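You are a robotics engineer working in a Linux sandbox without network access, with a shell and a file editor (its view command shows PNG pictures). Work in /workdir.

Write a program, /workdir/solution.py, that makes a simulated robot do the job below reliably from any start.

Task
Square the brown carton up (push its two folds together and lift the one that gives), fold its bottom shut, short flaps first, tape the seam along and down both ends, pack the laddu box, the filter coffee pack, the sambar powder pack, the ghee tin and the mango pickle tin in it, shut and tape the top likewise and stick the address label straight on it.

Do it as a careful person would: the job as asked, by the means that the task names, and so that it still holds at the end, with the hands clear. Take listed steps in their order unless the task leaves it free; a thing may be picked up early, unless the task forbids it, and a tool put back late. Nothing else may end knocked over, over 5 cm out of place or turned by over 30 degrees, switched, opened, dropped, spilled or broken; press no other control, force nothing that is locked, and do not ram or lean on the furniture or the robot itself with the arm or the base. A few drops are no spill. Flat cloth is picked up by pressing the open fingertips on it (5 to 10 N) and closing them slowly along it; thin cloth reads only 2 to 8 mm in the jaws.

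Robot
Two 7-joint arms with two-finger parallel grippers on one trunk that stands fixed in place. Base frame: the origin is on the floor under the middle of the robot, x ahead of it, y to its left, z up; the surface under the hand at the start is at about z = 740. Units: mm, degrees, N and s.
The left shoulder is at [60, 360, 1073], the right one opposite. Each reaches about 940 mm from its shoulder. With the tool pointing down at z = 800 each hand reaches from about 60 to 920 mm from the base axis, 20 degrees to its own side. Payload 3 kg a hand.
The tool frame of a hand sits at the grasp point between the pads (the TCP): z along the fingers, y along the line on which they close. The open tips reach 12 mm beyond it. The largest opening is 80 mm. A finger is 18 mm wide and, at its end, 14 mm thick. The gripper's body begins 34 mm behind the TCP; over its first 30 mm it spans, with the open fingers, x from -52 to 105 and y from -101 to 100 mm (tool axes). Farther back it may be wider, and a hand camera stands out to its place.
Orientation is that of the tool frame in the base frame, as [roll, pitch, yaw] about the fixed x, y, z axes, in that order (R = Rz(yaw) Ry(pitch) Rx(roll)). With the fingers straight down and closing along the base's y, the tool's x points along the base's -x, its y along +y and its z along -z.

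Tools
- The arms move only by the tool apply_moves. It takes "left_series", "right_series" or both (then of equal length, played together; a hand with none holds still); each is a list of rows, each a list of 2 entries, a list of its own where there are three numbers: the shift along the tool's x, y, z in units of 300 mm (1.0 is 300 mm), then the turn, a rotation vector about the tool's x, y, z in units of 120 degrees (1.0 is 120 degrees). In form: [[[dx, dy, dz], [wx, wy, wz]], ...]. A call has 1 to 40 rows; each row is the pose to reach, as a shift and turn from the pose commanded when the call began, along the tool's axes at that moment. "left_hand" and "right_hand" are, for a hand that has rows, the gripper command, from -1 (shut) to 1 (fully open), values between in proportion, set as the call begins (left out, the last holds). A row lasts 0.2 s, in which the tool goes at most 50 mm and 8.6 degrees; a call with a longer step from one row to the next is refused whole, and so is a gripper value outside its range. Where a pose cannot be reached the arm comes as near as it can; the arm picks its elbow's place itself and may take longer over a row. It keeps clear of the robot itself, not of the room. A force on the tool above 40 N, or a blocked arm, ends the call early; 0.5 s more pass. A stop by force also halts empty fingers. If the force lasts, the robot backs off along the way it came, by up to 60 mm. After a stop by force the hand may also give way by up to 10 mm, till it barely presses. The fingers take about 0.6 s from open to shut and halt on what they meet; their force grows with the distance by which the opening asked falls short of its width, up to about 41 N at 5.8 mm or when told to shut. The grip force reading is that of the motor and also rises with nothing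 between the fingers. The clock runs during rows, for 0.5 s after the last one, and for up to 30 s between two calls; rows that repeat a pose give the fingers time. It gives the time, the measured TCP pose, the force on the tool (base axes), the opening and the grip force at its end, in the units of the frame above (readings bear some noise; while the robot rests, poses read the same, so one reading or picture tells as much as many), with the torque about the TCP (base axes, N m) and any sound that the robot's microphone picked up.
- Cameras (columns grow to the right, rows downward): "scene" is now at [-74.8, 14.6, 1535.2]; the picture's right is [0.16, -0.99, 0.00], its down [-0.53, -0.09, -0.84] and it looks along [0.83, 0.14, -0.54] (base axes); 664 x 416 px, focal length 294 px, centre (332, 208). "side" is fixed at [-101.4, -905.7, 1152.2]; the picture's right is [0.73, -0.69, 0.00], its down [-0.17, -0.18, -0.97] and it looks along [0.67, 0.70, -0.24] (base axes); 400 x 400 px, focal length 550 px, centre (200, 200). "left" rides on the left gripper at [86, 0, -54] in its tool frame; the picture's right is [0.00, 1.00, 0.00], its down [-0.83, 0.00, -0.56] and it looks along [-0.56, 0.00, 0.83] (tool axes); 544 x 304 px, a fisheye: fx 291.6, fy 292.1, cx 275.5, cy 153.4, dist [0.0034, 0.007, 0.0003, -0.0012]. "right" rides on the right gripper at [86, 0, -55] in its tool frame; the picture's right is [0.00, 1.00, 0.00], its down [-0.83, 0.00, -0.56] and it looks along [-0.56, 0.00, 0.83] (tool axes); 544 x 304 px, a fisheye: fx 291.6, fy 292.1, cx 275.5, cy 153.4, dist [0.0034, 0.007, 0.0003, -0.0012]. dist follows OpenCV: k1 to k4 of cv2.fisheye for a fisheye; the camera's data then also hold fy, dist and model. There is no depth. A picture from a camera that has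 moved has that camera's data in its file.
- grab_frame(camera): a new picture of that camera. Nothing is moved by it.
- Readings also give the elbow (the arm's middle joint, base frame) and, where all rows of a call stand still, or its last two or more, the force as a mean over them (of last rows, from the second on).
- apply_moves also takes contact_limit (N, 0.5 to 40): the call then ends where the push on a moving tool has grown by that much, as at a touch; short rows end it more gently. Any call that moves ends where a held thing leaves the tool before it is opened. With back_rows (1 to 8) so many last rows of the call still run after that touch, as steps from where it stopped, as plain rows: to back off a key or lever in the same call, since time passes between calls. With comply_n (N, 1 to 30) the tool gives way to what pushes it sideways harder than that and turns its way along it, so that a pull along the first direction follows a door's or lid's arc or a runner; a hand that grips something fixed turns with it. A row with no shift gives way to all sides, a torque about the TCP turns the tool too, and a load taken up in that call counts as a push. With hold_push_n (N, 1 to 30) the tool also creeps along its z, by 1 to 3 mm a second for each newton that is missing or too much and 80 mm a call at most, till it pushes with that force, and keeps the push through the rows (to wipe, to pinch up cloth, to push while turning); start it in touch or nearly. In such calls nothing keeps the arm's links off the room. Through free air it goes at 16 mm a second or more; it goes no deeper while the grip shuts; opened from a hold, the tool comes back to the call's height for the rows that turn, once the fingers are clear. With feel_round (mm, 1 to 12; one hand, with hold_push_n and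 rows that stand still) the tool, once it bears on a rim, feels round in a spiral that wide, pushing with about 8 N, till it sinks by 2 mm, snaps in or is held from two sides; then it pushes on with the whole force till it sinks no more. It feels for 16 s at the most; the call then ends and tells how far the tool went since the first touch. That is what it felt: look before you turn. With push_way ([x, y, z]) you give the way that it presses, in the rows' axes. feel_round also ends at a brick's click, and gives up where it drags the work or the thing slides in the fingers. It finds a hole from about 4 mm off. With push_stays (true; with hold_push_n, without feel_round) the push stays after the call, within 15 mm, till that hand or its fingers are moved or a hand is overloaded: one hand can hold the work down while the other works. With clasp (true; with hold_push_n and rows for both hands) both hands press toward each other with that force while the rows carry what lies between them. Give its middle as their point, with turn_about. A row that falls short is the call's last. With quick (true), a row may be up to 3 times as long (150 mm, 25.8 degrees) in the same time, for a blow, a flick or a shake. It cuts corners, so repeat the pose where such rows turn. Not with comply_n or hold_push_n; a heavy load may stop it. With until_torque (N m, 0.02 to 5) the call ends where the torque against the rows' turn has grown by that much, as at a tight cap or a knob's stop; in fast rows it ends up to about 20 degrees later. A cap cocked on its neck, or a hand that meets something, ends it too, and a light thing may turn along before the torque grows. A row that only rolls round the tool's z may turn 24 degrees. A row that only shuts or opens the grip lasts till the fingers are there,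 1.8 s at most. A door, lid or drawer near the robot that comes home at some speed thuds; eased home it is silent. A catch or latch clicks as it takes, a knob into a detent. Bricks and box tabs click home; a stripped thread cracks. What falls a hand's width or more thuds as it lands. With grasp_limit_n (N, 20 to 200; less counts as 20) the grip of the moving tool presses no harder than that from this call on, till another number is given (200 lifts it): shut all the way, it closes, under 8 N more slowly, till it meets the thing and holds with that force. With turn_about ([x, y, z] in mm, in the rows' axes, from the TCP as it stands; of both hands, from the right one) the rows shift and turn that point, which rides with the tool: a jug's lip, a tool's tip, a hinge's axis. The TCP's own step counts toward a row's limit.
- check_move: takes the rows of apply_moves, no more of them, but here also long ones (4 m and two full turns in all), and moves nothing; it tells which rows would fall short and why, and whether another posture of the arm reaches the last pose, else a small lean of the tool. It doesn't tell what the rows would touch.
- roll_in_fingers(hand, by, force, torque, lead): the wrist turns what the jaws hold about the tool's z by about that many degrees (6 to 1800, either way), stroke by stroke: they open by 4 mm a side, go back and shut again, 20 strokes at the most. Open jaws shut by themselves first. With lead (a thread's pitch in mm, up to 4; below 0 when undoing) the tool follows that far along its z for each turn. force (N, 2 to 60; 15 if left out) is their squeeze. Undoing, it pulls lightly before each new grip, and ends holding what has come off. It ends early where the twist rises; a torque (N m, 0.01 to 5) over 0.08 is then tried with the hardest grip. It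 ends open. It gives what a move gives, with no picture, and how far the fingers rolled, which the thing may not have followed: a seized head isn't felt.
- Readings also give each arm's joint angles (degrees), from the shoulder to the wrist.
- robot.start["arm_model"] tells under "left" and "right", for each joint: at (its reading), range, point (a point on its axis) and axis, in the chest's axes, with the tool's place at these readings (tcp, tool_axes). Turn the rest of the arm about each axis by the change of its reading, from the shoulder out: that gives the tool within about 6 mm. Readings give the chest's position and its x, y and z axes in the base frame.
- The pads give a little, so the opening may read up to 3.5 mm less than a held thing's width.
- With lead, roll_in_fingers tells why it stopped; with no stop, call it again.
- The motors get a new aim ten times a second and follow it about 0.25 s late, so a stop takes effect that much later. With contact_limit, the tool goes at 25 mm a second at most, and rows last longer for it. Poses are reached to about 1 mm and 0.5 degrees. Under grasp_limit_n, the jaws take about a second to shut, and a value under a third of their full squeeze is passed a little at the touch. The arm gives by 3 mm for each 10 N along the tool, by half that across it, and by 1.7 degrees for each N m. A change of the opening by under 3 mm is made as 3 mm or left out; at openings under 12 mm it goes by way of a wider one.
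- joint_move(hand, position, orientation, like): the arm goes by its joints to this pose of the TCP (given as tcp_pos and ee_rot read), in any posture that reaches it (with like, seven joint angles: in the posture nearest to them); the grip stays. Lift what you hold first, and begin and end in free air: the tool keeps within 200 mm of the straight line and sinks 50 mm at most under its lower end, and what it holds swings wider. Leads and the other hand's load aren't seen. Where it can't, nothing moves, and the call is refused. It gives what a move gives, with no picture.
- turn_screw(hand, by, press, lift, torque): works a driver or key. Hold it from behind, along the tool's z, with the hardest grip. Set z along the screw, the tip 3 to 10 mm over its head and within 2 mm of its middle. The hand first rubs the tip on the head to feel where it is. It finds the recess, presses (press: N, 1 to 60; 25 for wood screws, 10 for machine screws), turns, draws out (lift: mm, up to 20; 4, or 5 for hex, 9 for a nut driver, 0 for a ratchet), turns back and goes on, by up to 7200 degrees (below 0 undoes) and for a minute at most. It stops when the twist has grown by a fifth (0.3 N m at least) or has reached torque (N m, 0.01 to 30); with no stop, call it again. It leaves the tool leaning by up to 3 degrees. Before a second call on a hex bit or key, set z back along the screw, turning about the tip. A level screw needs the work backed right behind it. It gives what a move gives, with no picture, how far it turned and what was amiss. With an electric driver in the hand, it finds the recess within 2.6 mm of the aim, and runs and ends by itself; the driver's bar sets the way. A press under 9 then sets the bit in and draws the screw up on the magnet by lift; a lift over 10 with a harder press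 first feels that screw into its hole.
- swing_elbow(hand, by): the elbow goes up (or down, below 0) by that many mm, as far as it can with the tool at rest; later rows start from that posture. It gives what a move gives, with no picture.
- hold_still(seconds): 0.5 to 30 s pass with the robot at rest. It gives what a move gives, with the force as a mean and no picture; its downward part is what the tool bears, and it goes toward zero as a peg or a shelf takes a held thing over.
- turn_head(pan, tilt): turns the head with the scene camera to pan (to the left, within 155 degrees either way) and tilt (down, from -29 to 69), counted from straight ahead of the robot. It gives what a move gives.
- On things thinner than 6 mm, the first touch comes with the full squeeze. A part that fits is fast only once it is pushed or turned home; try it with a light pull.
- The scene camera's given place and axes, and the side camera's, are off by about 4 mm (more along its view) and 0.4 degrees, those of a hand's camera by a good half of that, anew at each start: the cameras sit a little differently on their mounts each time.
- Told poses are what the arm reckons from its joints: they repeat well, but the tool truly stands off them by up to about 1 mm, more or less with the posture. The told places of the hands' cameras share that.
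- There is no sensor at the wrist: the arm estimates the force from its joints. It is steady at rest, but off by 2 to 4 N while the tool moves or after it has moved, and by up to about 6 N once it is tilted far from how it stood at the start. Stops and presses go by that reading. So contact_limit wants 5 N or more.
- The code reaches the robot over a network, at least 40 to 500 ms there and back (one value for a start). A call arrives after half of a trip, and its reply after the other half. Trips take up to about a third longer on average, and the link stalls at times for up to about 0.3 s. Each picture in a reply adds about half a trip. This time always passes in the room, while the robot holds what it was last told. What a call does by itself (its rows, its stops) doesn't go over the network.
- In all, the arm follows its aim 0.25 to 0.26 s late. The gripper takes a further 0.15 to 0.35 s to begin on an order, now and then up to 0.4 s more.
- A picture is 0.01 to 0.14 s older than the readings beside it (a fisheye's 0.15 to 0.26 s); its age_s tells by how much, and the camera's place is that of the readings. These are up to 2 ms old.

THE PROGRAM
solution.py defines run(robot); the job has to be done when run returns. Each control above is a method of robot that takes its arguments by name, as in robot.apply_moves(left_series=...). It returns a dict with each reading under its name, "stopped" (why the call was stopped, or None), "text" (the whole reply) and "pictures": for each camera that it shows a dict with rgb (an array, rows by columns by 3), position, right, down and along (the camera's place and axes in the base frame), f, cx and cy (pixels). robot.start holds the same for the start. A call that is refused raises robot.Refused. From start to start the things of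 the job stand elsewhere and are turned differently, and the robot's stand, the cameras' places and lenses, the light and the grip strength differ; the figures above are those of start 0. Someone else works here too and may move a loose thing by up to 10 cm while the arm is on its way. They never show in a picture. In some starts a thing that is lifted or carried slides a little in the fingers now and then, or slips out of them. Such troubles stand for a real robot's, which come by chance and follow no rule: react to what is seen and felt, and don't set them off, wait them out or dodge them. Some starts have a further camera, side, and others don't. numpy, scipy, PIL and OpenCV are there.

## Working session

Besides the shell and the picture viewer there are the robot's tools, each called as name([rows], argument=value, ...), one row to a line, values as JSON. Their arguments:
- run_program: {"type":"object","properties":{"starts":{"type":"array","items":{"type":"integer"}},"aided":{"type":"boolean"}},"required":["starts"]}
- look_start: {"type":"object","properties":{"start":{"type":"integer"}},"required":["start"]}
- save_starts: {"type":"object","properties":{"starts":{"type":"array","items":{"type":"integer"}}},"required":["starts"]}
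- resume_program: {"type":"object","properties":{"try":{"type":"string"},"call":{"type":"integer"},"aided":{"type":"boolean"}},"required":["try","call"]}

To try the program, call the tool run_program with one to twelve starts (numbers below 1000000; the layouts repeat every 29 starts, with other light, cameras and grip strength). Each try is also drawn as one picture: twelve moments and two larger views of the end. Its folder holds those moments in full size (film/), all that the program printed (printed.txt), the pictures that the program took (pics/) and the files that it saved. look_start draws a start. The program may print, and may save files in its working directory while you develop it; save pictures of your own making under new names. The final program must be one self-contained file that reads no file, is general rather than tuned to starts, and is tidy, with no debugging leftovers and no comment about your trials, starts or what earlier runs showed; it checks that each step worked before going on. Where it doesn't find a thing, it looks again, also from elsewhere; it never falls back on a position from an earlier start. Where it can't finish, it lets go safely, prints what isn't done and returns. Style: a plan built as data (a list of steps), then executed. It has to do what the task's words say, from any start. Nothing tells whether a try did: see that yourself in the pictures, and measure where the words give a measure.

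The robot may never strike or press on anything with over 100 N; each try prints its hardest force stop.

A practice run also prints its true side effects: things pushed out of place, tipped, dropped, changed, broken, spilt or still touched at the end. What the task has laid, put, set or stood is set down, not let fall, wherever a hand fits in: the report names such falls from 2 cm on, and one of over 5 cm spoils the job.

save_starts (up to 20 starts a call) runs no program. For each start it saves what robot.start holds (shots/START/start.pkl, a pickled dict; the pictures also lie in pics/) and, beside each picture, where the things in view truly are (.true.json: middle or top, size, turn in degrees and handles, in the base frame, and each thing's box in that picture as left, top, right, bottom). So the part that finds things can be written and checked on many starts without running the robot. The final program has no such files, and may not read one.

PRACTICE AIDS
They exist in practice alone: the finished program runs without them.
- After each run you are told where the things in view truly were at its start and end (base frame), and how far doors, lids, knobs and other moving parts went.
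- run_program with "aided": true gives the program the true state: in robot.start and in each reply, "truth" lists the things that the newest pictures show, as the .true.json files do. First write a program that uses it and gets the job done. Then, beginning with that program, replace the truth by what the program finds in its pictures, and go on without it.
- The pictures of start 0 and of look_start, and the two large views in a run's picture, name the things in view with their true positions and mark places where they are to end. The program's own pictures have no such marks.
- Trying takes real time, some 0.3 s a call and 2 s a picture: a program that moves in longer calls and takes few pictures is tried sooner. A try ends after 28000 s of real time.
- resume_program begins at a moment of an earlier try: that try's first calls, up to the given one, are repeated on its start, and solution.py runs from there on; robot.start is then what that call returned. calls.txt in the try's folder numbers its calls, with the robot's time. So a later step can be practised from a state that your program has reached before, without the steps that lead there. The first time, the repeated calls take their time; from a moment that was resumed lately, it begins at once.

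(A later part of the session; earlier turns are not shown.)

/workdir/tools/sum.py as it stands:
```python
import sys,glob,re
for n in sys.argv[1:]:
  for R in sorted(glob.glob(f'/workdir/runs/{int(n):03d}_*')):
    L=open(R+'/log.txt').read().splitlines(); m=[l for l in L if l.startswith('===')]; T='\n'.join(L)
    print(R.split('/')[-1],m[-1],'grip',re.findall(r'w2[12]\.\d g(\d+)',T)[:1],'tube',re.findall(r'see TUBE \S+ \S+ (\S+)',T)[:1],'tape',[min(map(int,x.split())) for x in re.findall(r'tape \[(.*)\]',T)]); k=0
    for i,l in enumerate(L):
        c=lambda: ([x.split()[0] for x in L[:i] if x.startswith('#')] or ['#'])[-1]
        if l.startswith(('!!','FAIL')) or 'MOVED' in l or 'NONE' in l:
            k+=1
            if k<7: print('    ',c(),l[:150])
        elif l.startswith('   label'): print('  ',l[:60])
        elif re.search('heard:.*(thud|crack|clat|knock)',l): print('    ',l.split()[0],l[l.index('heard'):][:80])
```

run_program(starts=[31,35,36,37,39,40,43,9], aided=true)

```text
start 31: the program ran to its end; ended at 898 s after 344 calls; force stops 0; side effects: filter coffee pack was let fall 2 cm into its place; picture: runs/074_start31/film.png
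truly, at the start (base frame, mm): brown carton middle [678.0, -86.0, 742.0], turned -83.0 degrees; laddu box middle [645.0, 296.0, 757.0], turned 11.0 degrees; brown carton inside top [634.0, -91.0, 818.0], turned -83.0 degrees; filter coffee pack middle [660.0, 121.0, 758.0], turned -2.0 degrees; sambar powder pack middle [839.0, 240.0, 755.0], turned -23.0 degrees; ghee tin middle [753.0, 148.0, 760.0], turned -94.0 degrees; mango pickle tin middle [843.0, 135.0, 760.0], turned -89.0 degrees; address label middle [901.0, -281.0, 815.0], turned -118.0 degrees; brown carton back bottom flap middle [608.0, -245.0, 751.0], turned to 0.0 degrees (shut 90.0, open 0.0); brown carton back wall middle [696.0, -234.0, 751.0], turned to 178.0 degrees (shut 90.0, open 0.0); brown carton front bottom flap middle [590.0, -96.0, 742.0], turned to 0.0 degrees (shut 90.0, open 0.0); brown carton back top flap middle [784.0, -224.0, 751.0], turned to 0.0 degrees (shut 90.0, open 0.0); brown carton left bottom flap middle [590.0, -61.0, 748.0], turned to 0.0 degrees (shut 90.0, open 0.0); brown carton left wall middle [674.0, -51.0, 748.0], turned to 2.0 degrees (shut 90.0, open 0.0); brown carton left top flap middle [758.0, -41.0, 748.0], turned to 0.0 degrees (shut 90.0, open 0.0); brown carton front top flap middle [766.0, -75.0, 742.0], turned to 0.0 degrees (shut 90.0, open 0.0)
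truly, at the end (base frame, mm): brown carton middle [770.0, 67.0, 792.0], turned -94.0 degrees; address label middle [661.0, 64.0, 845.0], turned -4.0 degrees; brown carton back top flap middle [654.0, 73.0, 843.0], turned to 90.2 degrees (shut 90.0, open 0.0); brown carton left top flap middle [698.0, 145.0, 839.0], turned to 89.9 degrees (shut 90.0, open 0.0); brown carton front top flap middle [732.0, 70.0, 843.0], turned to 90.2 degrees (shut 90.0, open 0.0); brown carton right top flap middle [688.0, -2.0, 839.0], turned to 89.9 degrees (shut 90.0, open 0.0); brown carton back wall middle [616.0, 75.0, 792.0], turned to 90.8 degrees (shut 90.0, open 0.0); brown carton left wall middle [700.0, 183.0, 792.0], turned to 89.2 degrees (shut 90.0, open 0.0); brown carton right wall middle [686.0, -40.0, 792.0], turned to 89.2 degrees (shut 90.0, open 0.0)
truly, parts that move: brown carton back bottom flap turns from 90 (shut) to 0 (open) degrees: 0 at the start, -0.4 to 90.3 on the way, 90 at the end; brown carton back wall turns from 90 (shut) to 0 (open) degrees: 178 at the start, 45.2 to 178 on the way, 90.8 at the end; brown carton front bottom flap turns from 90 (shut) to 0 (open) degrees: 0 at the start, 0 to 90.3 on the way, 90 at the end; brown carton back top flap turns from 90 (shut) to 0 (open) degrees: 0 at the start, -101.4 to 90.3 on the way, 90.2 at the end; brown carton left bottom flap turns from 90 (shut) to 0 (open) degrees: 0 at the start, 0 to 115.3 on the way, 89.7 at the end; brown carton left wall turns from 90 (shut) to 0 (open) degrees: 2 at the start, 2 to 134.8 on the way, 89.2 at the end; brown carton left top flap turns from 90 (shut) to 0 (open) degrees: 0 at the start, -103.5 to 102.4 on the way, 89.9 at the end; brown carton front top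 flap turns from 90 (shut) to 0 (open) degrees: 0 at the start, -101.3 to 90.3 on the way, 90.2 at the end

start 35: the program ran to its end; ended at 356 s after 182 calls; force stops 1, the hardest at 42 N; side effects: parcel gun is still touched; picture: runs/074_start35/film.png
truly, at the start (base frame, mm): laddu box middle [612.0, 271.0, 757.0], turned 4.0 degrees; brown carton inside top [656.0, -46.0, 818.0], turned -105.0 degrees; filter coffee pack middle [630.0, 131.0, 758.0], turned 6.0 degrees; sambar powder pack middle [757.0, 293.0, 755.0], turned -29.0 degrees; ghee tin middle [782.0, 161.0, 760.0], turned -59.0 degrees; mango pickle tin middle [879.0, 143.0, 760.0], turned -126.0 degrees; address label middle [959.0, -299.0, 815.0], turned -104.0 degrees; brown carton back wall middle [659.0, -203.0, 751.0], turned to 178.0 degrees (shut 90.0, open 0.0); brown carton right bottom flap middle [568.0, -214.0, 744.0], turned to -0.0 degrees (shut 90.0, open 0.0); brown carton back bottom flap middle [574.0, -179.0, 751.0], turned to 0.0 degrees (shut 90.0, open 0.0); brown carton back top flap middle [745.0, -226.0, 751.0], turned to 0.0 degrees (shut 90.0, open 0.0); brown carton front bottom flap middle [613.0, -34.0, 742.0], turned to 0.0 degrees (shut 90.0, open 0.0); brown carton front top flap middle [785.0, -82.0, 742.0], turned to 0.0 degrees (shut 90.0, open 0.0); brown carton left wall middle [708.0, -24.0, 748.0], turned to 2.0 degrees (shut 90.0, open 0.0); brown carton left bottom flap middle [627.0, -2.0, 748.0], turned to 0.0 degrees (shut 90.0, open 0.0); brown carton left top flap middle [790.0, -47.0, 748.0], turned to 0.0 degrees (shut 90.0, open 0.0)
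truly, at the end (base frame, mm): brown carton middle [593.0, 70.0, 866.0], turned -91.0 degrees; laddu box middle [612.0, 271.0, 757.0], turned 4.0 degrees; brown carton inside top [670.0, 69.0, 911.0], turned -91.0 degrees; filter coffee pack middle [631.0, 209.0, 758.0], turned 0.0 degrees; sambar powder pack middle [757.0, 293.0, 755.0], turned -29.0 degrees; ghee tin middle [782.0, 161.0, 760.0], turned -59.0 degrees; mango pickle tin middle [879.0, 143.0, 760.0], turned -126.0 degrees; address label middle [959.0, -299.0, 815.0], turned -104.0 degrees; red tape gun middle [703.0, -118.0, 1184.0], turned -72.0 degrees; brown carton right bottom flap middle [668.0, -3.0, 913.0], turned to 89.7 degrees (shut 90.0, open 0.0); brown carton back bottom flap middle [709.0, 71.0, 917.0], turned to 89.8 degrees (shut 90.0, open 0.0); brown carton front bottom flap middle [632.0, 70.0, 917.0], turned to 89.9 degrees (shut 90.0, open 0.0); brown carton right wall middle [669.0, -41.0, 866.0], turned to 91.1 degrees (shut 90.0, open 0.0); brown carton left bottom flap middle [672.0, 144.0, 913.0], turned to 89.7 degrees (shut 90.0, open 0.0); brown carton back wall middle [747.0, 71.0, 866.0], turned to 88.9 degrees (shut 90.0, open 0.0); brown carton right top flap middle [669.0, -41.0, 782.0], turned to 0.0 degrees (shut 90.0, open 0.0)
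truly, parts that move: brown carton back wall turns from 90 (shut) to 0 (open) degrees: 178 at the start, 45 to 178 on the way, 88.9 at the end; brown carton right bottom flap turns from 90 (shut) to 0 (open) degrees: -0 at the start, -0 to 112.5 on the way, 89.7 at the end; brown carton back bottom flap turns from 90 (shut) to 0 (open) degrees: 0 at the start, 0 to 90.3 on the way, 89.8 at the end; brown carton back top flap turns from 90 (shut) to 0 (open) degrees: 0 at the start, 0 to 1.9 on the way, 0.3 at the end; brown carton front bottom flap turns from 90 (shut) to 0 (open) degrees: 0 at the start, 0 to 90.3 on the way, 89.9 at the end; brown carton front top flap turns from 90 (shut) to 0 (open) degrees: 0 at the start, 0 to 2.1 on the way, 2.1 at the end; brown carton left wall turns from 90 (shut) to 0 (open) degrees: 2 at the start, 2 to 135 on the way, 91.1 at the end; brown carton left bottom flap turns from 90 (shut) to 0 (open) degrees: 0 at the start, 0 to 118.9 on the way, 89.7 at the end
Trouble in 'tape the bottom': the arm stopped: stopped in row 29 (right hand): the force on the tool passed its limit at 42 N (the readings are from after the stop); the commanded pose is now the measured one
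Trouble in letting go: the right hand fell short of its pose
Trouble in letting go: the right hand fell short of its pose
Trouble in letting go: the right hand fell short of its pose
Trouble in 'tape the bottom': the left hand fell short of its pose
Trouble in letting go: the right hand fell short of its pose
Trouble in letting go: the right hand fell short of its pose
Trouble in letting go: the right hand fell short of its pose
Trouble in 'tape the bottom': the left hand fell short of its pose
Trouble in letting go: the right hand fell short of its pose
Trouble in letting go: the right hand fell short of its pose
Trouble in letting go: the right hand fell short of its pose
Trouble in 'tape the bottom': the left hand fell short of its pose
Trouble in letting go: the right hand fell short of its pose
Trouble in letting go: the right hand fell short of its pose
Trouble in letting go: the right hand fell short of its pose

start 36: the program ran to its end; ended at 303 s after 182 calls; force stops 1, the hardest at 43 N; side effects: parcel gun is still touched; picture: runs/074_start36/film.png
truly, at the start (base frame, mm): brown carton middle [690.0, -77.0, 742.0], turned -105.0 degrees; laddu box middle [640.0, 273.0, 757.0], turned 21.0 degrees; brown carton inside top [647.0, -66.0, 818.0], turned -105.0 degrees; filter coffee pack middle [645.0, 107.0, 758.0], turned 4.0 degrees; sambar powder pack middle [819.0, 269.0, 755.0], turned -13.0 degrees; ghee tin middle [747.0, 169.0, 760.0], turned -93.0 degrees; mango pickle tin middle [841.0, 146.0, 760.0], turned -59.0 degrees; address label middle [897.0, -246.0, 815.0], turned -94.0 degrees; brown carton back bottom flap middle [565.0, -199.0, 751.0], turned to 0.0 degrees (shut 90.0, open 0.0); brown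 carton right bottom flap middle [560.0, -234.0, 744.0], turned to -0.0 degrees (shut 90.0, open 0.0); brown carton back wall middle [651.0, -222.0, 751.0], turned to 178.0 degrees (shut 90.0, open 0.0); brown carton front bottom flap middle [605.0, -54.0, 742.0], turned to 0.0 degrees (shut 90.0, open 0.0); brown carton left bottom flap middle [618.0, -21.0, 748.0], turned to 0.0 degrees (shut 90.0, open 0.0); brown carton left wall middle [700.0, -43.0, 748.0], turned to 2.0 degrees (shut 90.0, open 0.0); brown carton back top flap middle [737.0, -245.0, 751.0], turned to 0.0 degrees (shut 90.0, open 0.0); brown carton front top flap middle [776.0, -101.0, 742.0], turned to 0.0 degrees (shut 90.0, open 0.0)
truly, at the end (base frame, mm): brown carton middle [602.0, 71.0, 866.0], turned -96.0 degrees; laddu box middle [639.0, 274.0, 757.0], turned 20.0 degrees; brown carton inside top [679.0, 63.0, 911.0], turned -96.0 degrees; filter coffee pack middle [653.0, 205.0, 758.0], turned -5.0 degrees; sambar powder pack middle [819.0, 269.0, 755.0], turned -13.0 degrees; ghee tin middle [750.0, 198.0, 760.0], turned -87.0 degrees; mango pickle tin middle [841.0, 146.0, 760.0], turned -59.0 degrees; address label middle [897.0, -246.0, 815.0], turned -94.0 degrees; red tape gun middle [701.0, -134.0, 1148.0], turned -71.0 degrees; brown carton right bottom flap middle [671.0, -9.0, 913.0], turned to 89.7 degrees (shut 90.0, open 0.0); brown carton right wall middle [667.0, -47.0, 866.0], turned to 90.6 degrees (shut 90.0, open 0.0); brown carton back bottom flap middle [718.0, 61.0, 917.0], turned to 89.7 degrees (shut 90.0, open 0.0); brown carton front bottom flap middle [640.0, 67.0, 917.0], turned to 89.8 degrees (shut 90.0, open 0.0); brown carton back wall middle [755.0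, 57.0, 866.0], turned to 89.4 degrees (shut 90.0, open 0.0); brown carton left bottom flap middle [687.0, 137.0, 913.0], turned to 89.7 degrees (shut 90.0, open 0.0); brown carton right top flap middle [667.0, -47.0, 782.0], turned to 0.0 degrees (shut 90.0, open 0.0)
truly, parts that move: brown carton back bottom flap turns from 90 (shut) to 0 (open) degrees: 0 at the start, 0 to 90.1 on the way, 89.7 at the end; brown carton right bottom flap turns from 90 (shut) to 0 (open) degrees: -0 at the start, -0 to 114.8 on the way, 89.7 at the end; brown carton back wall turns from 90 (shut) to 0 (open) degrees: 178 at the start, 45 to 178 on the way, 89.4 at the end; brown carton front bottom flap turns from 90 (shut) to 0 (open) degrees: 0 at the start, 0 to 90.3 on the way, 89.8 at the end; brown carton left bottom flap turns from 90 (shut) to 0 (open) degrees: 0 at the start, 0 to 116.1 on the way, 89.7 at the end; brown carton left wall turns from 90 (shut) to 0 (open) degrees: 2 at the start, 2 to 135 on the way, 90.6 at the end; brown carton back top flap turns from 90 (shut) to 0 (open) degrees: 0 at the start, 0 to 2.5 on the way, 0.7 at the end; brown carton front top flap turns from 90 (shut) to 0 (open) degrees: 0 at the start, 0 to 4.5 on the way, 4.5 at the end
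Trouble in 'tape the bottom': the arm stopped: stopped in row 29 (right hand): the force on the tool passed its limit at 43 N (the readings are from after the stop); the commanded pose is now the measured one
Trouble in letting go: the right hand fell short of its pose
Trouble in letting go: the right hand fell short of its pose
Trouble in letting go: the right hand fell short of its pose
Trouble in 'tape the bottom': the left hand fell short of its pose
Trouble in letting go: the right hand fell short of its pose
Trouble in letting go: the right hand fell short of its pose
Trouble in letting go: the right hand fell short of its pose
Trouble in 'tape the bottom': the left hand fell short of its pose
Trouble in letting go: the right hand fell short of its pose
Trouble in letting go: the right hand fell short of its pose
Trouble in letting go: the right hand fell short of its pose
Trouble in 'tape the bottom': the left hand fell short of its pose
Trouble in letting go: the right hand fell short of its pose
Trouble in letting go: the right hand fell short of its pose
Trouble in letting go: the right hand fell short of its pose

start 37: the program ran to its end; ended at 842 s after 363 calls; force stops 0; side effects: none; picture: runs/074_start37/film.png
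truly, at the start (base frame, mm): brown carton middle [707.0, -99.0, 742.0], turned -108.0 degrees; laddu box middle [622.0, 257.0, 757.0], turned 33.0 degrees; brown carton inside top [664.0, -85.0, 818.0], turned -108.0 degrees; filter coffee pack middle [617.0, 112.0, 758.0], turned 15.0 degrees; sambar powder pack middle [824.0, 225.0, 755.0], turned 23.0 degrees; ghee tin middle [766.0, 112.0, 760.0], turned -89.0 degrees; mango pickle tin middle [852.0, 111.0, 760.0], turned -107.0 degrees; address label middle [944.0, -317.0, 815.0], turned -70.0 degrees; brown carton back wall middle [660.0, -241.0, 751.0], turned to 178.0 degrees (shut 90.0, open 0.0); brown carton back bottom flap middle [576.0, -214.0, 751.0], turned to 0.0 degrees (shut 90.0, open 0.0); brown carton right wall middle [649.0, -275.0, 744.0], turned to 2.0 degrees (shut 90.0, open 0.0); brown carton right bottom flap middle [569.0, -249.0, 744.0], turned to -0.0 degrees (shut 90.0, open 0.0); brown carton back top flap middle [745.0, -269.0, 751.0], turned to 0.0 degrees (shut 90.0, open 0.0); brown carton right top flap middle [730.0, -301.0, 744.0], turned to -0.0 degrees (shut 90.0, open 0.0); brown carton front bottom flap middle [622.0, -71.0, 742.0], turned to 0.0 degrees (shut 90.0, open 0.0); brown carton left wall middle [717.0, -65.0, 748.0], turned to 2.0 degrees (shut 90.0, open 0.0)
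truly, at the end (base frame, mm): brown carton middle [759.0, -144.0, 792.0], turned -95.0 degrees; address label middle [651.0, -145.0, 845.0], turned -6.0 degrees; brown carton right top flap middle [674.0, -213.0, 839.0], turned to 89.9 degrees (shut 90.0, open 0.0); brown carton back top flap middle [643.0, -140.0, 843.0], turned to 90.2 degrees (shut 90.0, open 0.0); brown carton right wall middle [672.0, -251.0, 792.0], turned to 87.6 degrees (shut 90.0, open 0.0); brown carton left top flap middle [690.0, -67.0, 839.0], turned to 89.9 degrees (shut 90.0, open 0.0); brown carton front top flap middle [721.0, -140.0, 843.0], turned to 90.2 degrees (shut 90.0, open 0.0); brown carton left wall middle [692.0, -29.0, 792.0], turned to 87.6 degrees (shut 90.0, open 0.0); brown carton back wall middle [605.0, -136.0, 792.0], turned to 92.4 degrees (shut 90.0, open 0.0)
truly, parts that move: brown carton back wall turns from 90 (shut) to 0 (open) degrees: 178 at the start, 45 to 178 on the way, 92.4 at the end; brown carton back bottom flap turns from 90 (shut) to 0 (open) degrees: 0 at the start, -0.9 to 90.3 on the way, 90 at the end; brown carton right wall turns from 90 (shut) to 0 (open) degrees: 2 at the start, 2 to 135 on the way, 87.6 at the end; brown carton right bottom flap turns from 90 (shut) to 0 (open) degrees: -0 at the start, -0 to 115.5 on the way, 89.7 at the end; brown carton back top flap turns from 90 (shut) to 0 (open) degrees: 0 at the start, -100.9 to 90.3 on the way, 90.2 at the end; brown carton right top flap turns from 90 (shut) to 0 (open) degrees: -0 at the start, -104 to 101.6 on the way, 89.9 at the end; brown carton front bottom flap turns from 90 (shut) to 0 (open) degrees: 0 at the start, 0 to 90.3 on the way, 90 at the end; brown carton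 left wall turns from 90 (shut) to 0 (open) degrees: 2 at the start, 2 to 135 on the way, 87.6 at the end
Trouble in 'pack the ghee tin': the arm stopped: stopped in row 4 (left hand): the held thing left the tool; the commanded pose is now the measured one

start 39: the program ran to its end; ended at 69 s after 43 calls; force stops 0; side effects: none; picture: runs/074_start39/film.png
truly, at the start (base frame, mm): brown carton middle [719.0, -102.0, 742.0], turned -111.0 degrees; laddu box middle [612.0, 207.0, 757.0], turned 2.0 degrees; brown carton inside top [677.0, -87.0, 818.0], turned -111.0 degrees; filter coffee pack middle [662.0, 105.0, 758.0], turned -3.0 degrees; sambar powder pack middle [751.0, 248.0, 755.0], turned 13.0 degrees; ghee tin middle [760.0, 122.0, 760.0], turned -94.0 degrees; mango pickle tin middle [834.0, 119.0, 760.0], turned -91.0 degrees; address label middle [914.0, -266.0, 815.0], turned -106.0 degrees; brown carton right bottom flap middle [574.0, -245.0, 744.0], turned to -0.0 degrees (shut 90.0, open 0.0); brown carton back bottom flap middle [583.0, -211.0, 751.0], turned to 0.0 degrees (shut 90.0, open 0.0); brown carton back wall middle [666.0, -243.0, 751.0], turned to 178.0 degrees (shut 90.0, open 0.0); brown carton back top flap middle [749.0, -274.0, 751.0], turned to 0.0 degrees (shut 90.0, open 0.0); brown carton front bottom flap middle [636.0, -71.0, 742.0], turned to 0.0 degrees (shut 90.0, open 0.0); brown carton left bottom flap middle [652.0, -39.0, 748.0], turned to 0.0 degrees (shut 90.0, open 0.0); brown carton left wall middle [731.0, -69.0, 748.0], turned to 2.0 degrees (shut 90.0, open 0.0); brown carton front top flap middle [802.0, -134.0, 742.0], turned to 0.0 degrees (shut 90.0, open 0.0)
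truly, at the end (base frame, mm): brown carton middle [719.0, -102.0, 742.0], turned -111.0 degrees; laddu box middle [612.0, 207.0, 757.0], turned 2.0 degrees; brown carton inside top [677.0, -87.0, 818.0], turned -111.0 degrees; filter coffee pack middle [662.0, 105.0, 758.0], turned -3.0 degrees; sambar powder pack middle [751.0, 248.0, 755.0], turned 13.0 degrees; ghee tin middle [760.0, 122.0, 760.0], turned -94.0 degrees; mango pickle tin middle [834.0, 119.0, 760.0], turned -91.0 degrees; address label middle [914.0, -266.0, 815.0], turned -106.0 degrees; brown carton back wall middle [666.0, -243.0, 751.0], turned to 178.0 degrees (shut 90.0, open 0.0); brown carton right bottom flap middle [574.0, -245.0, 744.0], turned to -0.0 degrees (shut 90.0, open 0.0); brown carton back bottom flap middle [583.0, -211.0, 751.0], turned to 0.0 degrees (shut 90.0, open 0.0); brown carton back top flap middle [749.0, -274.0, 751.0], turned to 0.0 degrees (shut 90.0, open 0.0); brown carton left bottom flap middle [652.0, -39.0, 748.0], turned to 0.0 degrees (shut 90.0, open 0.0)
truly, parts that move: brown carton right bottom flap turns from 90 (shut) to 0 (open) degrees: -0 at the start, -0 to -0 on the way, -0 at the end; brown carton back bottom flap turns from 90 (shut) to 0 (open) degrees: 0 at the start, 0 to 0 on the way, 0 at the end; brown carton back wall turns from 90 (shut) to 0 (open) degrees: 178 at the start, 178 to 178 on the way, 178 at the end; brown carton back top flap turns from 90 (shut) to 0 (open) degrees: 0 at the start, 0 to 0 on the way, 0 at the end; brown carton front bottom flap turns from 90 (shut) to 0 (open) degrees: 0 at the start, 0 to 0 on the way, 0 at the end; brown carton left bottom flap turns from 90 (shut) to 0 (open) degrees: 0 at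 the start, 0 to 0 on the way, 0 at the end; brown carton left wall turns from 90 (shut) to 0 (open) degrees: 2 at the start, 2 to 2 on the way, 2 at the end; brown carton front top flap turns from 90 (shut) to 0 (open) degrees: 0 at the start, 0 to 0 on the way, 0 at the end
Trouble in 'clear the work area': there is no free place for the mango pickle tin
Trouble in 'clear the work area': there is no free place for the mango pickle tin
Trouble in 'clear the work area': there is no free place for the mango pickle tin
Trouble in 'clear the work area': there is no free place for the mango pickle tin

start 40: the program ran to its end; ended at 68 s after 43 calls; force stops 0; side effects: none; picture: runs/074_start40/film.png
truly, at the start (base frame, mm): brown carton middle [711.0, -82.0, 742.0], turned -100.0 degrees; laddu box middle [632.0, 244.0, 757.0], turned -22.0 degrees; brown carton inside top [667.0, -75.0, 818.0], turned -100.0 degrees; filter coffee pack middle [650.0, 126.0, 758.0], turned 24.0 degrees; sambar powder pack middle [850.0, 185.0, 755.0], turned -13.0 degrees; ghee tin middle [764.0, 86.0, 760.0], turned -91.0 degrees; mango pickle tin middle [842.0, 85.0, 760.0], turned -111.0 degrees; address label middle [929.0, -324.0, 815.0], turned -76.0 degrees; brown carton back bottom flap middle [598.0, -215.0, 751.0], turned to 0.0 degrees (shut 90.0, open 0.0); brown carton right bottom flap middle [596.0, -250.0, 744.0], turned to -0.0 degrees (shut 90.0, open 0.0); brown carton back wall middle [686.0, -230.0, 751.0], turned to 178.0 degrees (shut 90.0, open 0.0); brown carton front bottom flap middle [624.0, -67.0, 742.0], turned to 0.0 degrees (shut 90.0, open 0.0); brown carton left bottom flap middle [634.0, -33.0, 748.0], turned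 to 0.0 degrees (shut 90.0, open 0.0); brown carton back top flap middle [773.0, -245.0, 751.0], turned to 0.0 degrees (shut 90.0, open 0.0); brown carton left wall middle [717.0, -48.0, 748.0], turned to 2.0 degrees (shut 90.0, open 0.0); brown carton front top flap middle [799.0, -97.0, 742.0], turned to 0.0 degrees (shut 90.0, open 0.0)
truly, at the end (base frame, mm): brown carton middle [711.0, -82.0, 742.0], turned -100.0 degrees; laddu box middle [632.0, 244.0, 757.0], turned -22.0 degrees; brown carton inside top [667.0, -75.0, 818.0], turned -100.0 degrees; filter coffee pack middle [650.0, 126.0, 758.0], turned 24.0 degrees; sambar powder pack middle [850.0, 185.0, 755.0], turned -13.0 degrees; ghee tin middle [764.0, 86.0, 760.0], turned -91.0 degrees; mango pickle tin middle [842.0, 85.0, 760.0], turned -111.0 degrees; address label middle [929.0, -324.0, 815.0], turned -76.0 degrees; brown carton right bottom flap middle [596.0, -250.0, 744.0], turned to -0.0 degrees (shut 90.0, open 0.0); brown carton back bottom flap middle [598.0, -215.0, 751.0], turned to 0.0 degrees (shut 90.0, open 0.0); brown carton back wall middle [686.0, -230.0, 751.0], turned to 178.0 degrees (shut 90.0, open 0.0); brown carton left bottom flap middle [634.0, -33.0, 748.0], turned to 0.0 degrees (shut 90.0, open 0.0); brown carton back top flap middle [773.0, -245.0, 751.0], turned to 0.0 degrees (shut 90.0, open 0.0)
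truly, parts that move: brown carton back bottom flap turns from 90 (shut) to 0 (open) degrees: 0 at the start, 0 to 0 on the way, 0 at the end; brown carton right bottom flap turns from 90 (shut) to 0 (open) degrees: -0 at the start, -0 to -0 on the way, -0 at the end; brown carton back wall turns from 90 (shut) to 0 (open) degrees: 178 at the start, 178 to 178 on the way, 178 at the end; brown carton front bottom flap turns from 90 (shut) to 0 (open) degrees: 0 at the start, 0 to 0 on the way, 0 at the end; brown carton left bottom flap turns from 90 (shut) to 0 (open) degrees: 0 at the start, 0 to 0 on the way, 0 at the end; brown carton back top flap turns from 90 (shut) to 0 (open) degrees: 0 at the start, 0 to 0 on the way, 0 at the end; brown carton left wall turns from 90 (shut) to 0 (open) degrees: 2 at the start, 2 to 2 on the way, 2 at the end; brown carton front top flap turns from 90 (shut) to 0 (open) degrees: 0 at the start, 0 to 0 on the way, 0 at the end
Trouble in 'clear the work area': there is no free place for the mango pickle tin
Trouble in 'clear the work area': there is no free place for the mango pickle tin
Trouble in 'clear the work area': there is no free place for the mango pickle tin
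Trouble in 'clear the work area': there is no free place for the mango pickle tin

start 43: the program ran to its end; ended at 325 s after 184 calls; force stops 3, the hardest at 48 N; side effects: parcel gun is still touched; picture: runs/074_start43/film.png
truly, at the start (base frame, mm): brown carton middle [656.0, -82.0, 742.0], turned -74.0 degrees; laddu box middle [638.0, 293.0, 757.0], turned 16.0 degrees; brown carton inside top [614.0, -94.0, 818.0], turned -74.0 degrees; filter coffee pack middle [636.0, 132.0, 758.0], turned -25.0 degrees; sambar powder pack middle [809.0, 205.0, 755.0], turned -29.0 degrees; ghee tin middle [756.0, 110.0, 760.0], turned -92.0 degrees; mango pickle tin middle [831.0, 88.0, 760.0], turned -93.0 degrees; address label middle [946.0, -286.0, 815.0], turned -92.0 degrees; brown carton back bottom flap middle [612.0, -250.0, 751.0], turned to 0.0 degrees (shut 90.0, open 0.0); brown carton back wall middle [697.0, -226.0, 751.0], turned to 178.0 degrees (shut 90.0, open 0.0); brown carton front bottom flap middle [571.0, -106.0, 742.0], turned to 0.0 degrees (shut 90.0, open 0.0); brown carton right bottom flap middle [625.0, -283.0, 744.0], turned to -0.0 degrees (shut 90.0, open 0.0); brown carton left bottom flap middle [565.0, -71.0, 748.0], turned to 0.0 degrees (shut 90.0, open 0.0); brown carton right wall middle [707.0, -260.0, 744.0], turned to 2.0 degrees (shut 90.0, open 0.0); brown carton left wall middle [647.0, -48.0, 748.0], turned to 2.0 degrees (shut 90.0, open 0.0); brown carton back top flap middle [783.0, -202.0, 751.0], turned to 0.0 degrees (shut 90.0, open 0.0)
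truly, at the end (base frame, mm): brown carton middle [605.0, 77.0, 866.0], turned -87.0 degrees; laddu box middle [638.0, 293.0, 757.0], turned 16.0 degrees; brown carton inside top [682.0, 81.0, 911.0], turned -87.0 degrees; filter coffee pack middle [634.0, 224.0, 758.0], turned 0.0 degrees; sambar powder pack middle [809.0, 205.0, 755.0], turned -29.0 degrees; ghee tin middle [781.0, 161.0, 760.0], turned -131.0 degrees; mango pickle tin middle [831.0, 88.0, 760.0], turned -93.0 degrees; address label middle [946.0, -286.0, 815.0], turned -92.0 degrees; red tape gun middle [717.0, -134.0, 1131.0], turned -68.0 degrees; brown carton right bottom flap middle [686.0, 7.0, 913.0], turned to 89.7 degrees (shut 90.0, open 0.0); brown carton right wall middle [689.0, -31.0, 866.0], turned to 89.5 degrees (shut 90.0, open 0.0); brown carton back bottom flap middle [720.0, 83.0, 917.0], turned to 89.5 degrees (shut 90.0, open 0.0); brown carton front bottom flap middle [643.0, 79.0, 917.0], turned to 89.7 degrees (shut 90.0, open 0.0); brown carton back wall middle [759.0, 85.0, 866.0], turned to 90.5 degrees (shut 90.0, open 0.0); brown carton left bottom flap middle [677.0, 154.0, 913.0], turned to 89.7 degrees (shut 90.0, open 0.0); brown carton right top flap middle [688.0, -31.0, 782.0], turned to 0.0 degrees (shut 90.0, open 0.0)
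truly, parts that move: brown carton back bottom flap turns from 90 (shut) to 0 (open) degrees: 0 at the start, 0 to 89.5 on the way, 89.5 at the end; brown carton back wall turns from 90 (shut) to 0 (open) degrees: 178 at the start, 45 to 178 on the way, 90.5 at the end; brown carton front bottom flap turns from 90 (shut) to 0 (open) degrees: 0 at the start, 0 to 90.4 on the way, 89.7 at the end; brown carton right bottom flap turns from 90 (shut) to 0 (open) degrees: -0 at the start, -0 to 116.9 on the way, 89.7 at the end; brown carton left bottom flap turns from 90 (shut) to 0 (open) degrees: 0 at the start, 0 to 114.1 on the way, 89.7 at the end; brown carton right wall turns from 90 (shut) to 0 (open) degrees: 2 at the start, 2 to 135 on the way, 89.5 at the end; brown carton left wall turns from 90 (shut) to 0 (open) degrees: 2 at the start, 2 to 135 on the way, 89.5 at the end; brown carton back top flap turns from 90 (shut) to 0 (open) degrees: 0 at the start, 0 to 0 on the way, 0 at the end
Trouble in 'tape the bottom': the arm stopped: stopped in row 10 (left hand): the force on the tool passed its limit at 43 N (the readings are from after the stop) (hand on the other arm); the commanded pose is now the measured one
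Trouble in letting go: the right hand fell short of its pose
Trouble in letting go: the right hand fell short of its pose
Trouble in letting go: the right hand fell short of its pose
Trouble in 'tape the bottom': the left hand fell short of its pose
Trouble in letting go: the right hand fell short of its pose
Trouble in letting go: the right hand fell short of its pose
Trouble in letting go: the right hand fell short of its pose
Trouble in 'tape the bottom': the left hand fell short of its pose
Trouble in letting go: the right hand fell short of its pose
Trouble in letting go: the right hand fell short of its pose
Trouble in letting go: the right hand fell short of its pose
Trouble in 'tape the bottom': the left hand fell short of its pose
Trouble in letting go: the right hand fell short of its pose
Trouble in letting go: the right hand fell short of its pose
Trouble in letting go: the right hand fell short of its pose

start 9: the program ran to its end; ended at 350 s after 182 calls; force stops 1, the hardest at 46 N; side effects: parcel gun is still touched; picture: runs/074_start9/film.png
truly, at the start (base frame, mm): brown carton middle [744.0, -97.0, 742.0], turned -120.0 degrees; laddu box middle [657.0, 213.0, 757.0], turned -1.0 degrees; brown carton inside top [706.0, -75.0, 818.0], turned -120.0 degrees; filter coffee pack middle [613.0, 106.0, 758.0], turned -2.0 degrees; sambar powder pack middle [813.0, 245.0, 755.0], turned -13.0 degrees; ghee tin middle [715.0, 109.0, 760.0], turned -109.0 degrees; mango pickle tin middle [843.0, 130.0, 760.0], turned -78.0 degrees; address label middle [903.0, -305.0, 815.0], turned -82.0 degrees; brown carton right bottom flap middle [578.0, -215.0, 744.0], turned to -0.0 degrees (shut 90.0, open 0.0); brown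 carton back bottom flap middle [593.0, -183.0, 751.0], turned to 0.0 degrees (shut 90.0, open 0.0); brown carton back wall middle [670.0, -227.0, 751.0], turned to 178.0 degrees (shut 90.0, open 0.0); brown carton back top flap middle [747.0, -271.0, 751.0], turned to 0.0 degrees (shut 90.0, open 0.0); brown carton front bottom flap middle [667.0, -53.0, 742.0], turned to 0.0 degrees (shut 90.0, open 0.0); brown carton left bottom flap middle [688.0, -24.0, 748.0], turned to 0.0 degrees (shut 90.0, open 0.0); brown carton left wall middle [762.0, -67.0, 748.0], turned to 2.0 degrees (shut 90.0, open 0.0); brown carton front top flap middle [821.0, -141.0, 742.0], turned to 0.0 degrees (shut 90.0, open 0.0)
truly, at the end (base frame, mm): brown carton middle [603.0, 45.0, 866.0], turned -93.0 degrees; laddu box middle [658.0, 232.0, 757.0], turned -2.0 degrees; brown carton inside top [680.0, 41.0, 911.0], turned -93.0 degrees; filter coffee pack middle [620.0, 181.0, 758.0], turned -2.0 degrees; sambar powder pack middle [813.0, 245.0, 755.0], turned -13.0 degrees; ghee tin middle [721.0, 178.0, 760.0], turned -102.0 degrees; mango pickle tin middle [843.0, 130.0, 760.0], turned -78.0 degrees; address label middle [903.0, -305.0, 815.0], turned -82.0 degrees; red tape gun middle [704.0, -135.0, 1140.0], turned -70.0 degrees; brown carton right bottom flap middle [676.0, -33.0, 913.0], turned to 89.7 degrees (shut 90.0, open 0.0); brown carton back bottom flap middle [718.0, 39.0, 917.0], turned to 89.7 degrees (shut 90.0, open 0.0); brown carton front bottom flap middle [641.0, 43.0, 917.0], turned to 89.7 degrees (shut 90.0, open 0.0); brown carton right wall middle [675.0, -71.0, 866.0], turned to 89.8 degrees (shut 90.0, open 0.0); brown carton back wall middle [757.0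, 37.0, 866.0], turned to 90.2 degrees (shut 90.0, open 0.0); brown carton left bottom flap middle [683.0, 114.0, 913.0], turned to 89.7 degrees (shut 90.0, open 0.0); brown carton right top flap middle [675.0, -71.0, 782.0], turned to 0.0 degrees (shut 90.0, open 0.0)
truly, parts that move: brown carton right bottom flap turns from 90 (shut) to 0 (open) degrees: -0 at the start, -0.1 to 114.4 on the way, 89.7 at the end; brown carton back bottom flap turns from 90 (shut) to 0 (open) degrees: 0 at the start, -0.5 to 90.3 on the way, 89.7 at the end; brown carton back wall turns from 90 (shut) to 0 (open) degrees: 178 at the start, 45.1 to 178 on the way, 90.2 at the end; brown carton back top flap turns from 90 (shut) to 0 (open) degrees: 0 at the start, 0 to 2.1 on the way, 2.1 at the end; brown carton front bottom flap turns from 90 (shut) to 0 (open) degrees: 0 at the start, 0 to 90.3 on the way, 89.7 at the end; brown carton left bottom flap turns from 90 (shut) to 0 (open) degrees: 0 at the start, 0 to 116.9 on the way, 89.7 at the end; brown carton left wall turns from 90 (shut) to 0 (open) degrees: 2 at the start, 2 to 134.9 on the way, 89.8 at the end; brown carton front top flap turns from 90 (shut) to 0 (open) degrees: 0 at the start, 0 to 3.2 on the way, 3.2 at the end
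Trouble in 'tape the bottom': the arm stopped: stopped in row 29 (right hand): the force on the tool passed its limit at 46 N (the readings are from after the stop); the commanded pose is now the measured one
Trouble in letting go: the right hand fell short of its pose
Trouble in letting go: the right hand fell short of its pose
Trouble in letting go: the right hand fell short of its pose
Trouble in 'tape the bottom': the left hand fell short of its pose
Trouble in letting go: the right hand fell short of its pose
Trouble in letting go: the right hand fell short of its pose
Trouble in letting go: the right hand fell short of its pose
Trouble in 'tape the bottom': the left hand fell short of its pose
Trouble in letting go: the right hand fell short of its pose
Trouble in letting go: the right hand fell short of its pose
Trouble in letting go: the right hand fell short of its pose
Trouble in 'tape the bottom': the left hand fell short of its pose
Trouble in letting go: the right hand fell short of its pose
Trouble in letting go: the right hand fell short of its pose
Trouble in letting go: the right hand fell short of its pose
```

```bash
cd /workdir; python3 tools/sum.py 74 | cut -c1-200
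```

```text
074_start31 === end @342 t=897 real=945 grip ['30'] tube ['[-15]'] tape [31, 77, 99, 27, 83, 88]
      label [-30.8  -8.8   0. ] 89.92599616948445 0.9857626
074_start35 === tape the bottom @73 t=181 real=173 grip ['38'] tube ['[-14]'] tape []
     #93 !! Trouble in 'tape the bottom': the arm stopped: stopped in row 29 (right hand): the force on the tool passed its limit at 42 N (the readings are fro
     #100 !! Trouble in letting go: the right hand fell short of its pose
     #107 !! Trouble in letting go: the right hand fell short of its pose
     #114 !! Trouble in letting go: the right hand fell short of its pose
     #115 !! Trouble in 'tape the bottom': the left hand fell short of its pose
     #122 !! Trouble in letting go: the right hand fell short of its pose
074_start36 === tape the bottom @73 t=161 real=163 grip ['31'] tube ['[-15]'] tape []
     #93 !! Trouble in 'tape the bottom': the arm stopped: stopped in row 29 (right hand): the force on the tool passed its limit at 43 N (the readings are fro
     #100 !! Trouble in letting go: the right hand fell short of its pose
     #107 !! Trouble in letting go: the right hand fell short of its pose
     #114 !! Trouble in letting go: the right hand fell short of its pose
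     #115 !! Trouble in 'tape the bottom': the left hand fell short of its pose
     #122 !! Trouble in letting go: the right hand fell short of its pose
074_start37 === end @361 t=842 real=907 grip ['23'] tube ['[-14]'] tape [32, 84, 102, 22, 75, 93]
     #201 !! Trouble in 'pack the ghee tin': the arm stopped: stopped in row 4 (left hand): the held thing left the tool; the commanded pose is now the measured
      label [-30.9  -8.3   0. ] 89.66146194626174 0.97325146
074_start39 === clear the work area @5 t=4 real=9 grip [] tube [] tape []
     #7 !! Trouble in 'clear the work area': there is no free place for the mango pickle tin
     #16 !! Trouble in 'clear the work area': there is no free place for the mango pickle tin
     #25 !! Trouble in 'clear the work area': there is no free place for the mango pickle tin
     #34 !! Trouble in 'clear the work area': there is no free place for the mango pickle tin
     #41 FAIL clear the work area
074_start40 === clear the work area @5 t=4 real=13 grip [] tube [] tape []
     #7 !! Trouble in 'clear the work area': there is no free place for the mango pickle tin
     #16 !! Trouble in 'clear the work area': there is no free place for the mango pickle tin
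     #25 !! Trouble in 'clear the work area': there is no free place for the mango pickle tin
     #34 !! Trouble in 'clear the work area': there is no free place for the mango pickle tin
     #41 FAIL clear the work area
074_start43 === tape the bottom @73 t=170 real=163 grip ['38'] tube ['[-15]'] tape []
     #95 !! Trouble in 'tape the bottom': the arm stopped: stopped in row 10 (left hand): the force on the tool passed its limit at 43 N (the readings are from
     #102 !! Trouble in letting go: the right hand fell short of its pose
     #109 !! Trouble in letting go: the right hand fell short of its pose
     #116 !! Trouble in letting go: the right hand fell short of its pose
     #117 !! Trouble in 'tape the bottom': the left hand fell short of its pose
     #124 !! Trouble in letting go: the right hand fell short of its pose
074_start9 === tape the bottom @73 t=180 real=175 grip ['31'] tube ['[-15]'] tape []
     #93 !! Trouble in 'tape the bottom': the arm stopped: stopped in row 29 (right hand): the force on the tool passed its limit at 46 N (the readings are fro
     #100 !! Trouble in letting go: the right hand fell short of its pose
     #107 !! Trouble in letting go: the right hand fell short of its pose
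     #114 !! Trouble in letting go: the right hand fell short of its pose
     #115 !! Trouble in 'tape the bottom': the left hand fell short of its pose
     #122 !! Trouble in letting go: the right hand fell short of its pose
```

```bash
cd /workdir && wc -l src/*.py && cat src/z_plan.py
```

```text
  115 src/a_geometry.py
  186 src/b_vision.py
   83 src/c_things.py
  121 src/d_body.py
   75 src/e_looking.py
  128 src/f_carton.py
  167 src/g_flaps.py
  122 src/h_tape.py
  164 src/i_goods.py
   76 src/j_label.py
   85 src/z_plan.py
 1322 total

# ---------------------------------------------------------------------- plan


class Step(NamedTuple):
    name: str
    action: object
    arguments: tuple = ()
    tries: int = 2


PLAN = [
    Step("find the things", survey),
    Step("clear the work area", clear_work_area, tries=4),
    Step("square the carton up", square_up, tries=3),
    Step("stand the carton bottom up", stand_bottom_up),
    Step("fold the bottom shut", fold_shut, (UPTURNED_OPEN, UPTURNED_RIM, fold_upright_short_flaps)),
    Step("tape the bottom", tape_seam, (UPTURNED_SHUT, UPTURNED_RIM), 4),
    Step("turn the carton upright", turn_upright),
    Step("spread the top flaps", spread_flaps),
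    *[Step(f"pack the {good.name}", pack, (good,), 4) for good in GOODS],
    Step("draw the carton to the left", draw_carton_left),
    Step("fold the top shut", fold_shut, (UPRIGHT_SPREAD, UPRIGHT_RIM, fold_spread_short_flaps)),
    Step("tape the top", tape_seam, (UPRIGHT_SHUT, UPRIGHT_RIM), 4),
    Step("stick the label on", stick_label, tries=3),
    Step("press the label down", press_label),
]


def let_go(job):
    """Back both hands out, put back what they still hold, and bring them to rest."""
    body = job.body
    for hand, held in list(job.holding.items()):
        body.grip(hand, 0, hold=5)
        if abs(body.width(hand) - held.width) > 6:
            job.dropped[held.name] = job.holding.pop(hand).origin
    for hand in HANDS:
        pose = body.pose(hand)
        with suppress(Trouble):
            if hand not in job.holding and pose.p[2] < 1050:
                body.grip(hand, min(80, body.width(hand) + 14))
                if pose.R[2, 2] > -0.7:
                    body.move(**{hand: pose.moved(*-40 * pose.R[:, 2])}, mm=15)
        with suppress(Trouble):
            rise = 90 if hand in job.holding else max(0, 1050 - body.aim[hand].p[2])
            body.move(**{hand: body.aim[hand].moved(z=rise)}, mm=15)
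    if job.holding and "left" not in job.holding:
        body.move(left=Pose(ASIDE.p, body.aim["left"].R))
    for hand, held in list(job.holding.items()):
        if held.name == "tape gun":
            return_gun(job)
        else:
            set_down(job, hand, held.origin)
    body.go_home()


def carry_out(job, step):
    """Try a step until it works, letting go after each failure and searching for what is lost."""
    troubles = Trouble, job.body.robot.Refused
    sought = {}
    for _ in range(step.tries):
        try:
            if sought:
                search_table(job, sought)
            step.action(job, *step.arguments)
            return True
        except troubles as trouble:
            print(f"Trouble in '{step.name}': {trouble}")
            sought = getattr(trouble, "sought", {})
        for _ in range(3):
            try:
                let_go(job)
                break
            except troubles as trouble:
                print(f"Trouble in letting go: {trouble}")
    return False


def run(robot):
    job = Job(robot)
    for index, step in enumerate(PLAN):
        if not carry_out(job, step):
            print("Not done: " + "; ".join(left.name for left in PLAN[index:]))
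            return
    print("The carton is packed, taped and labelled.")
```

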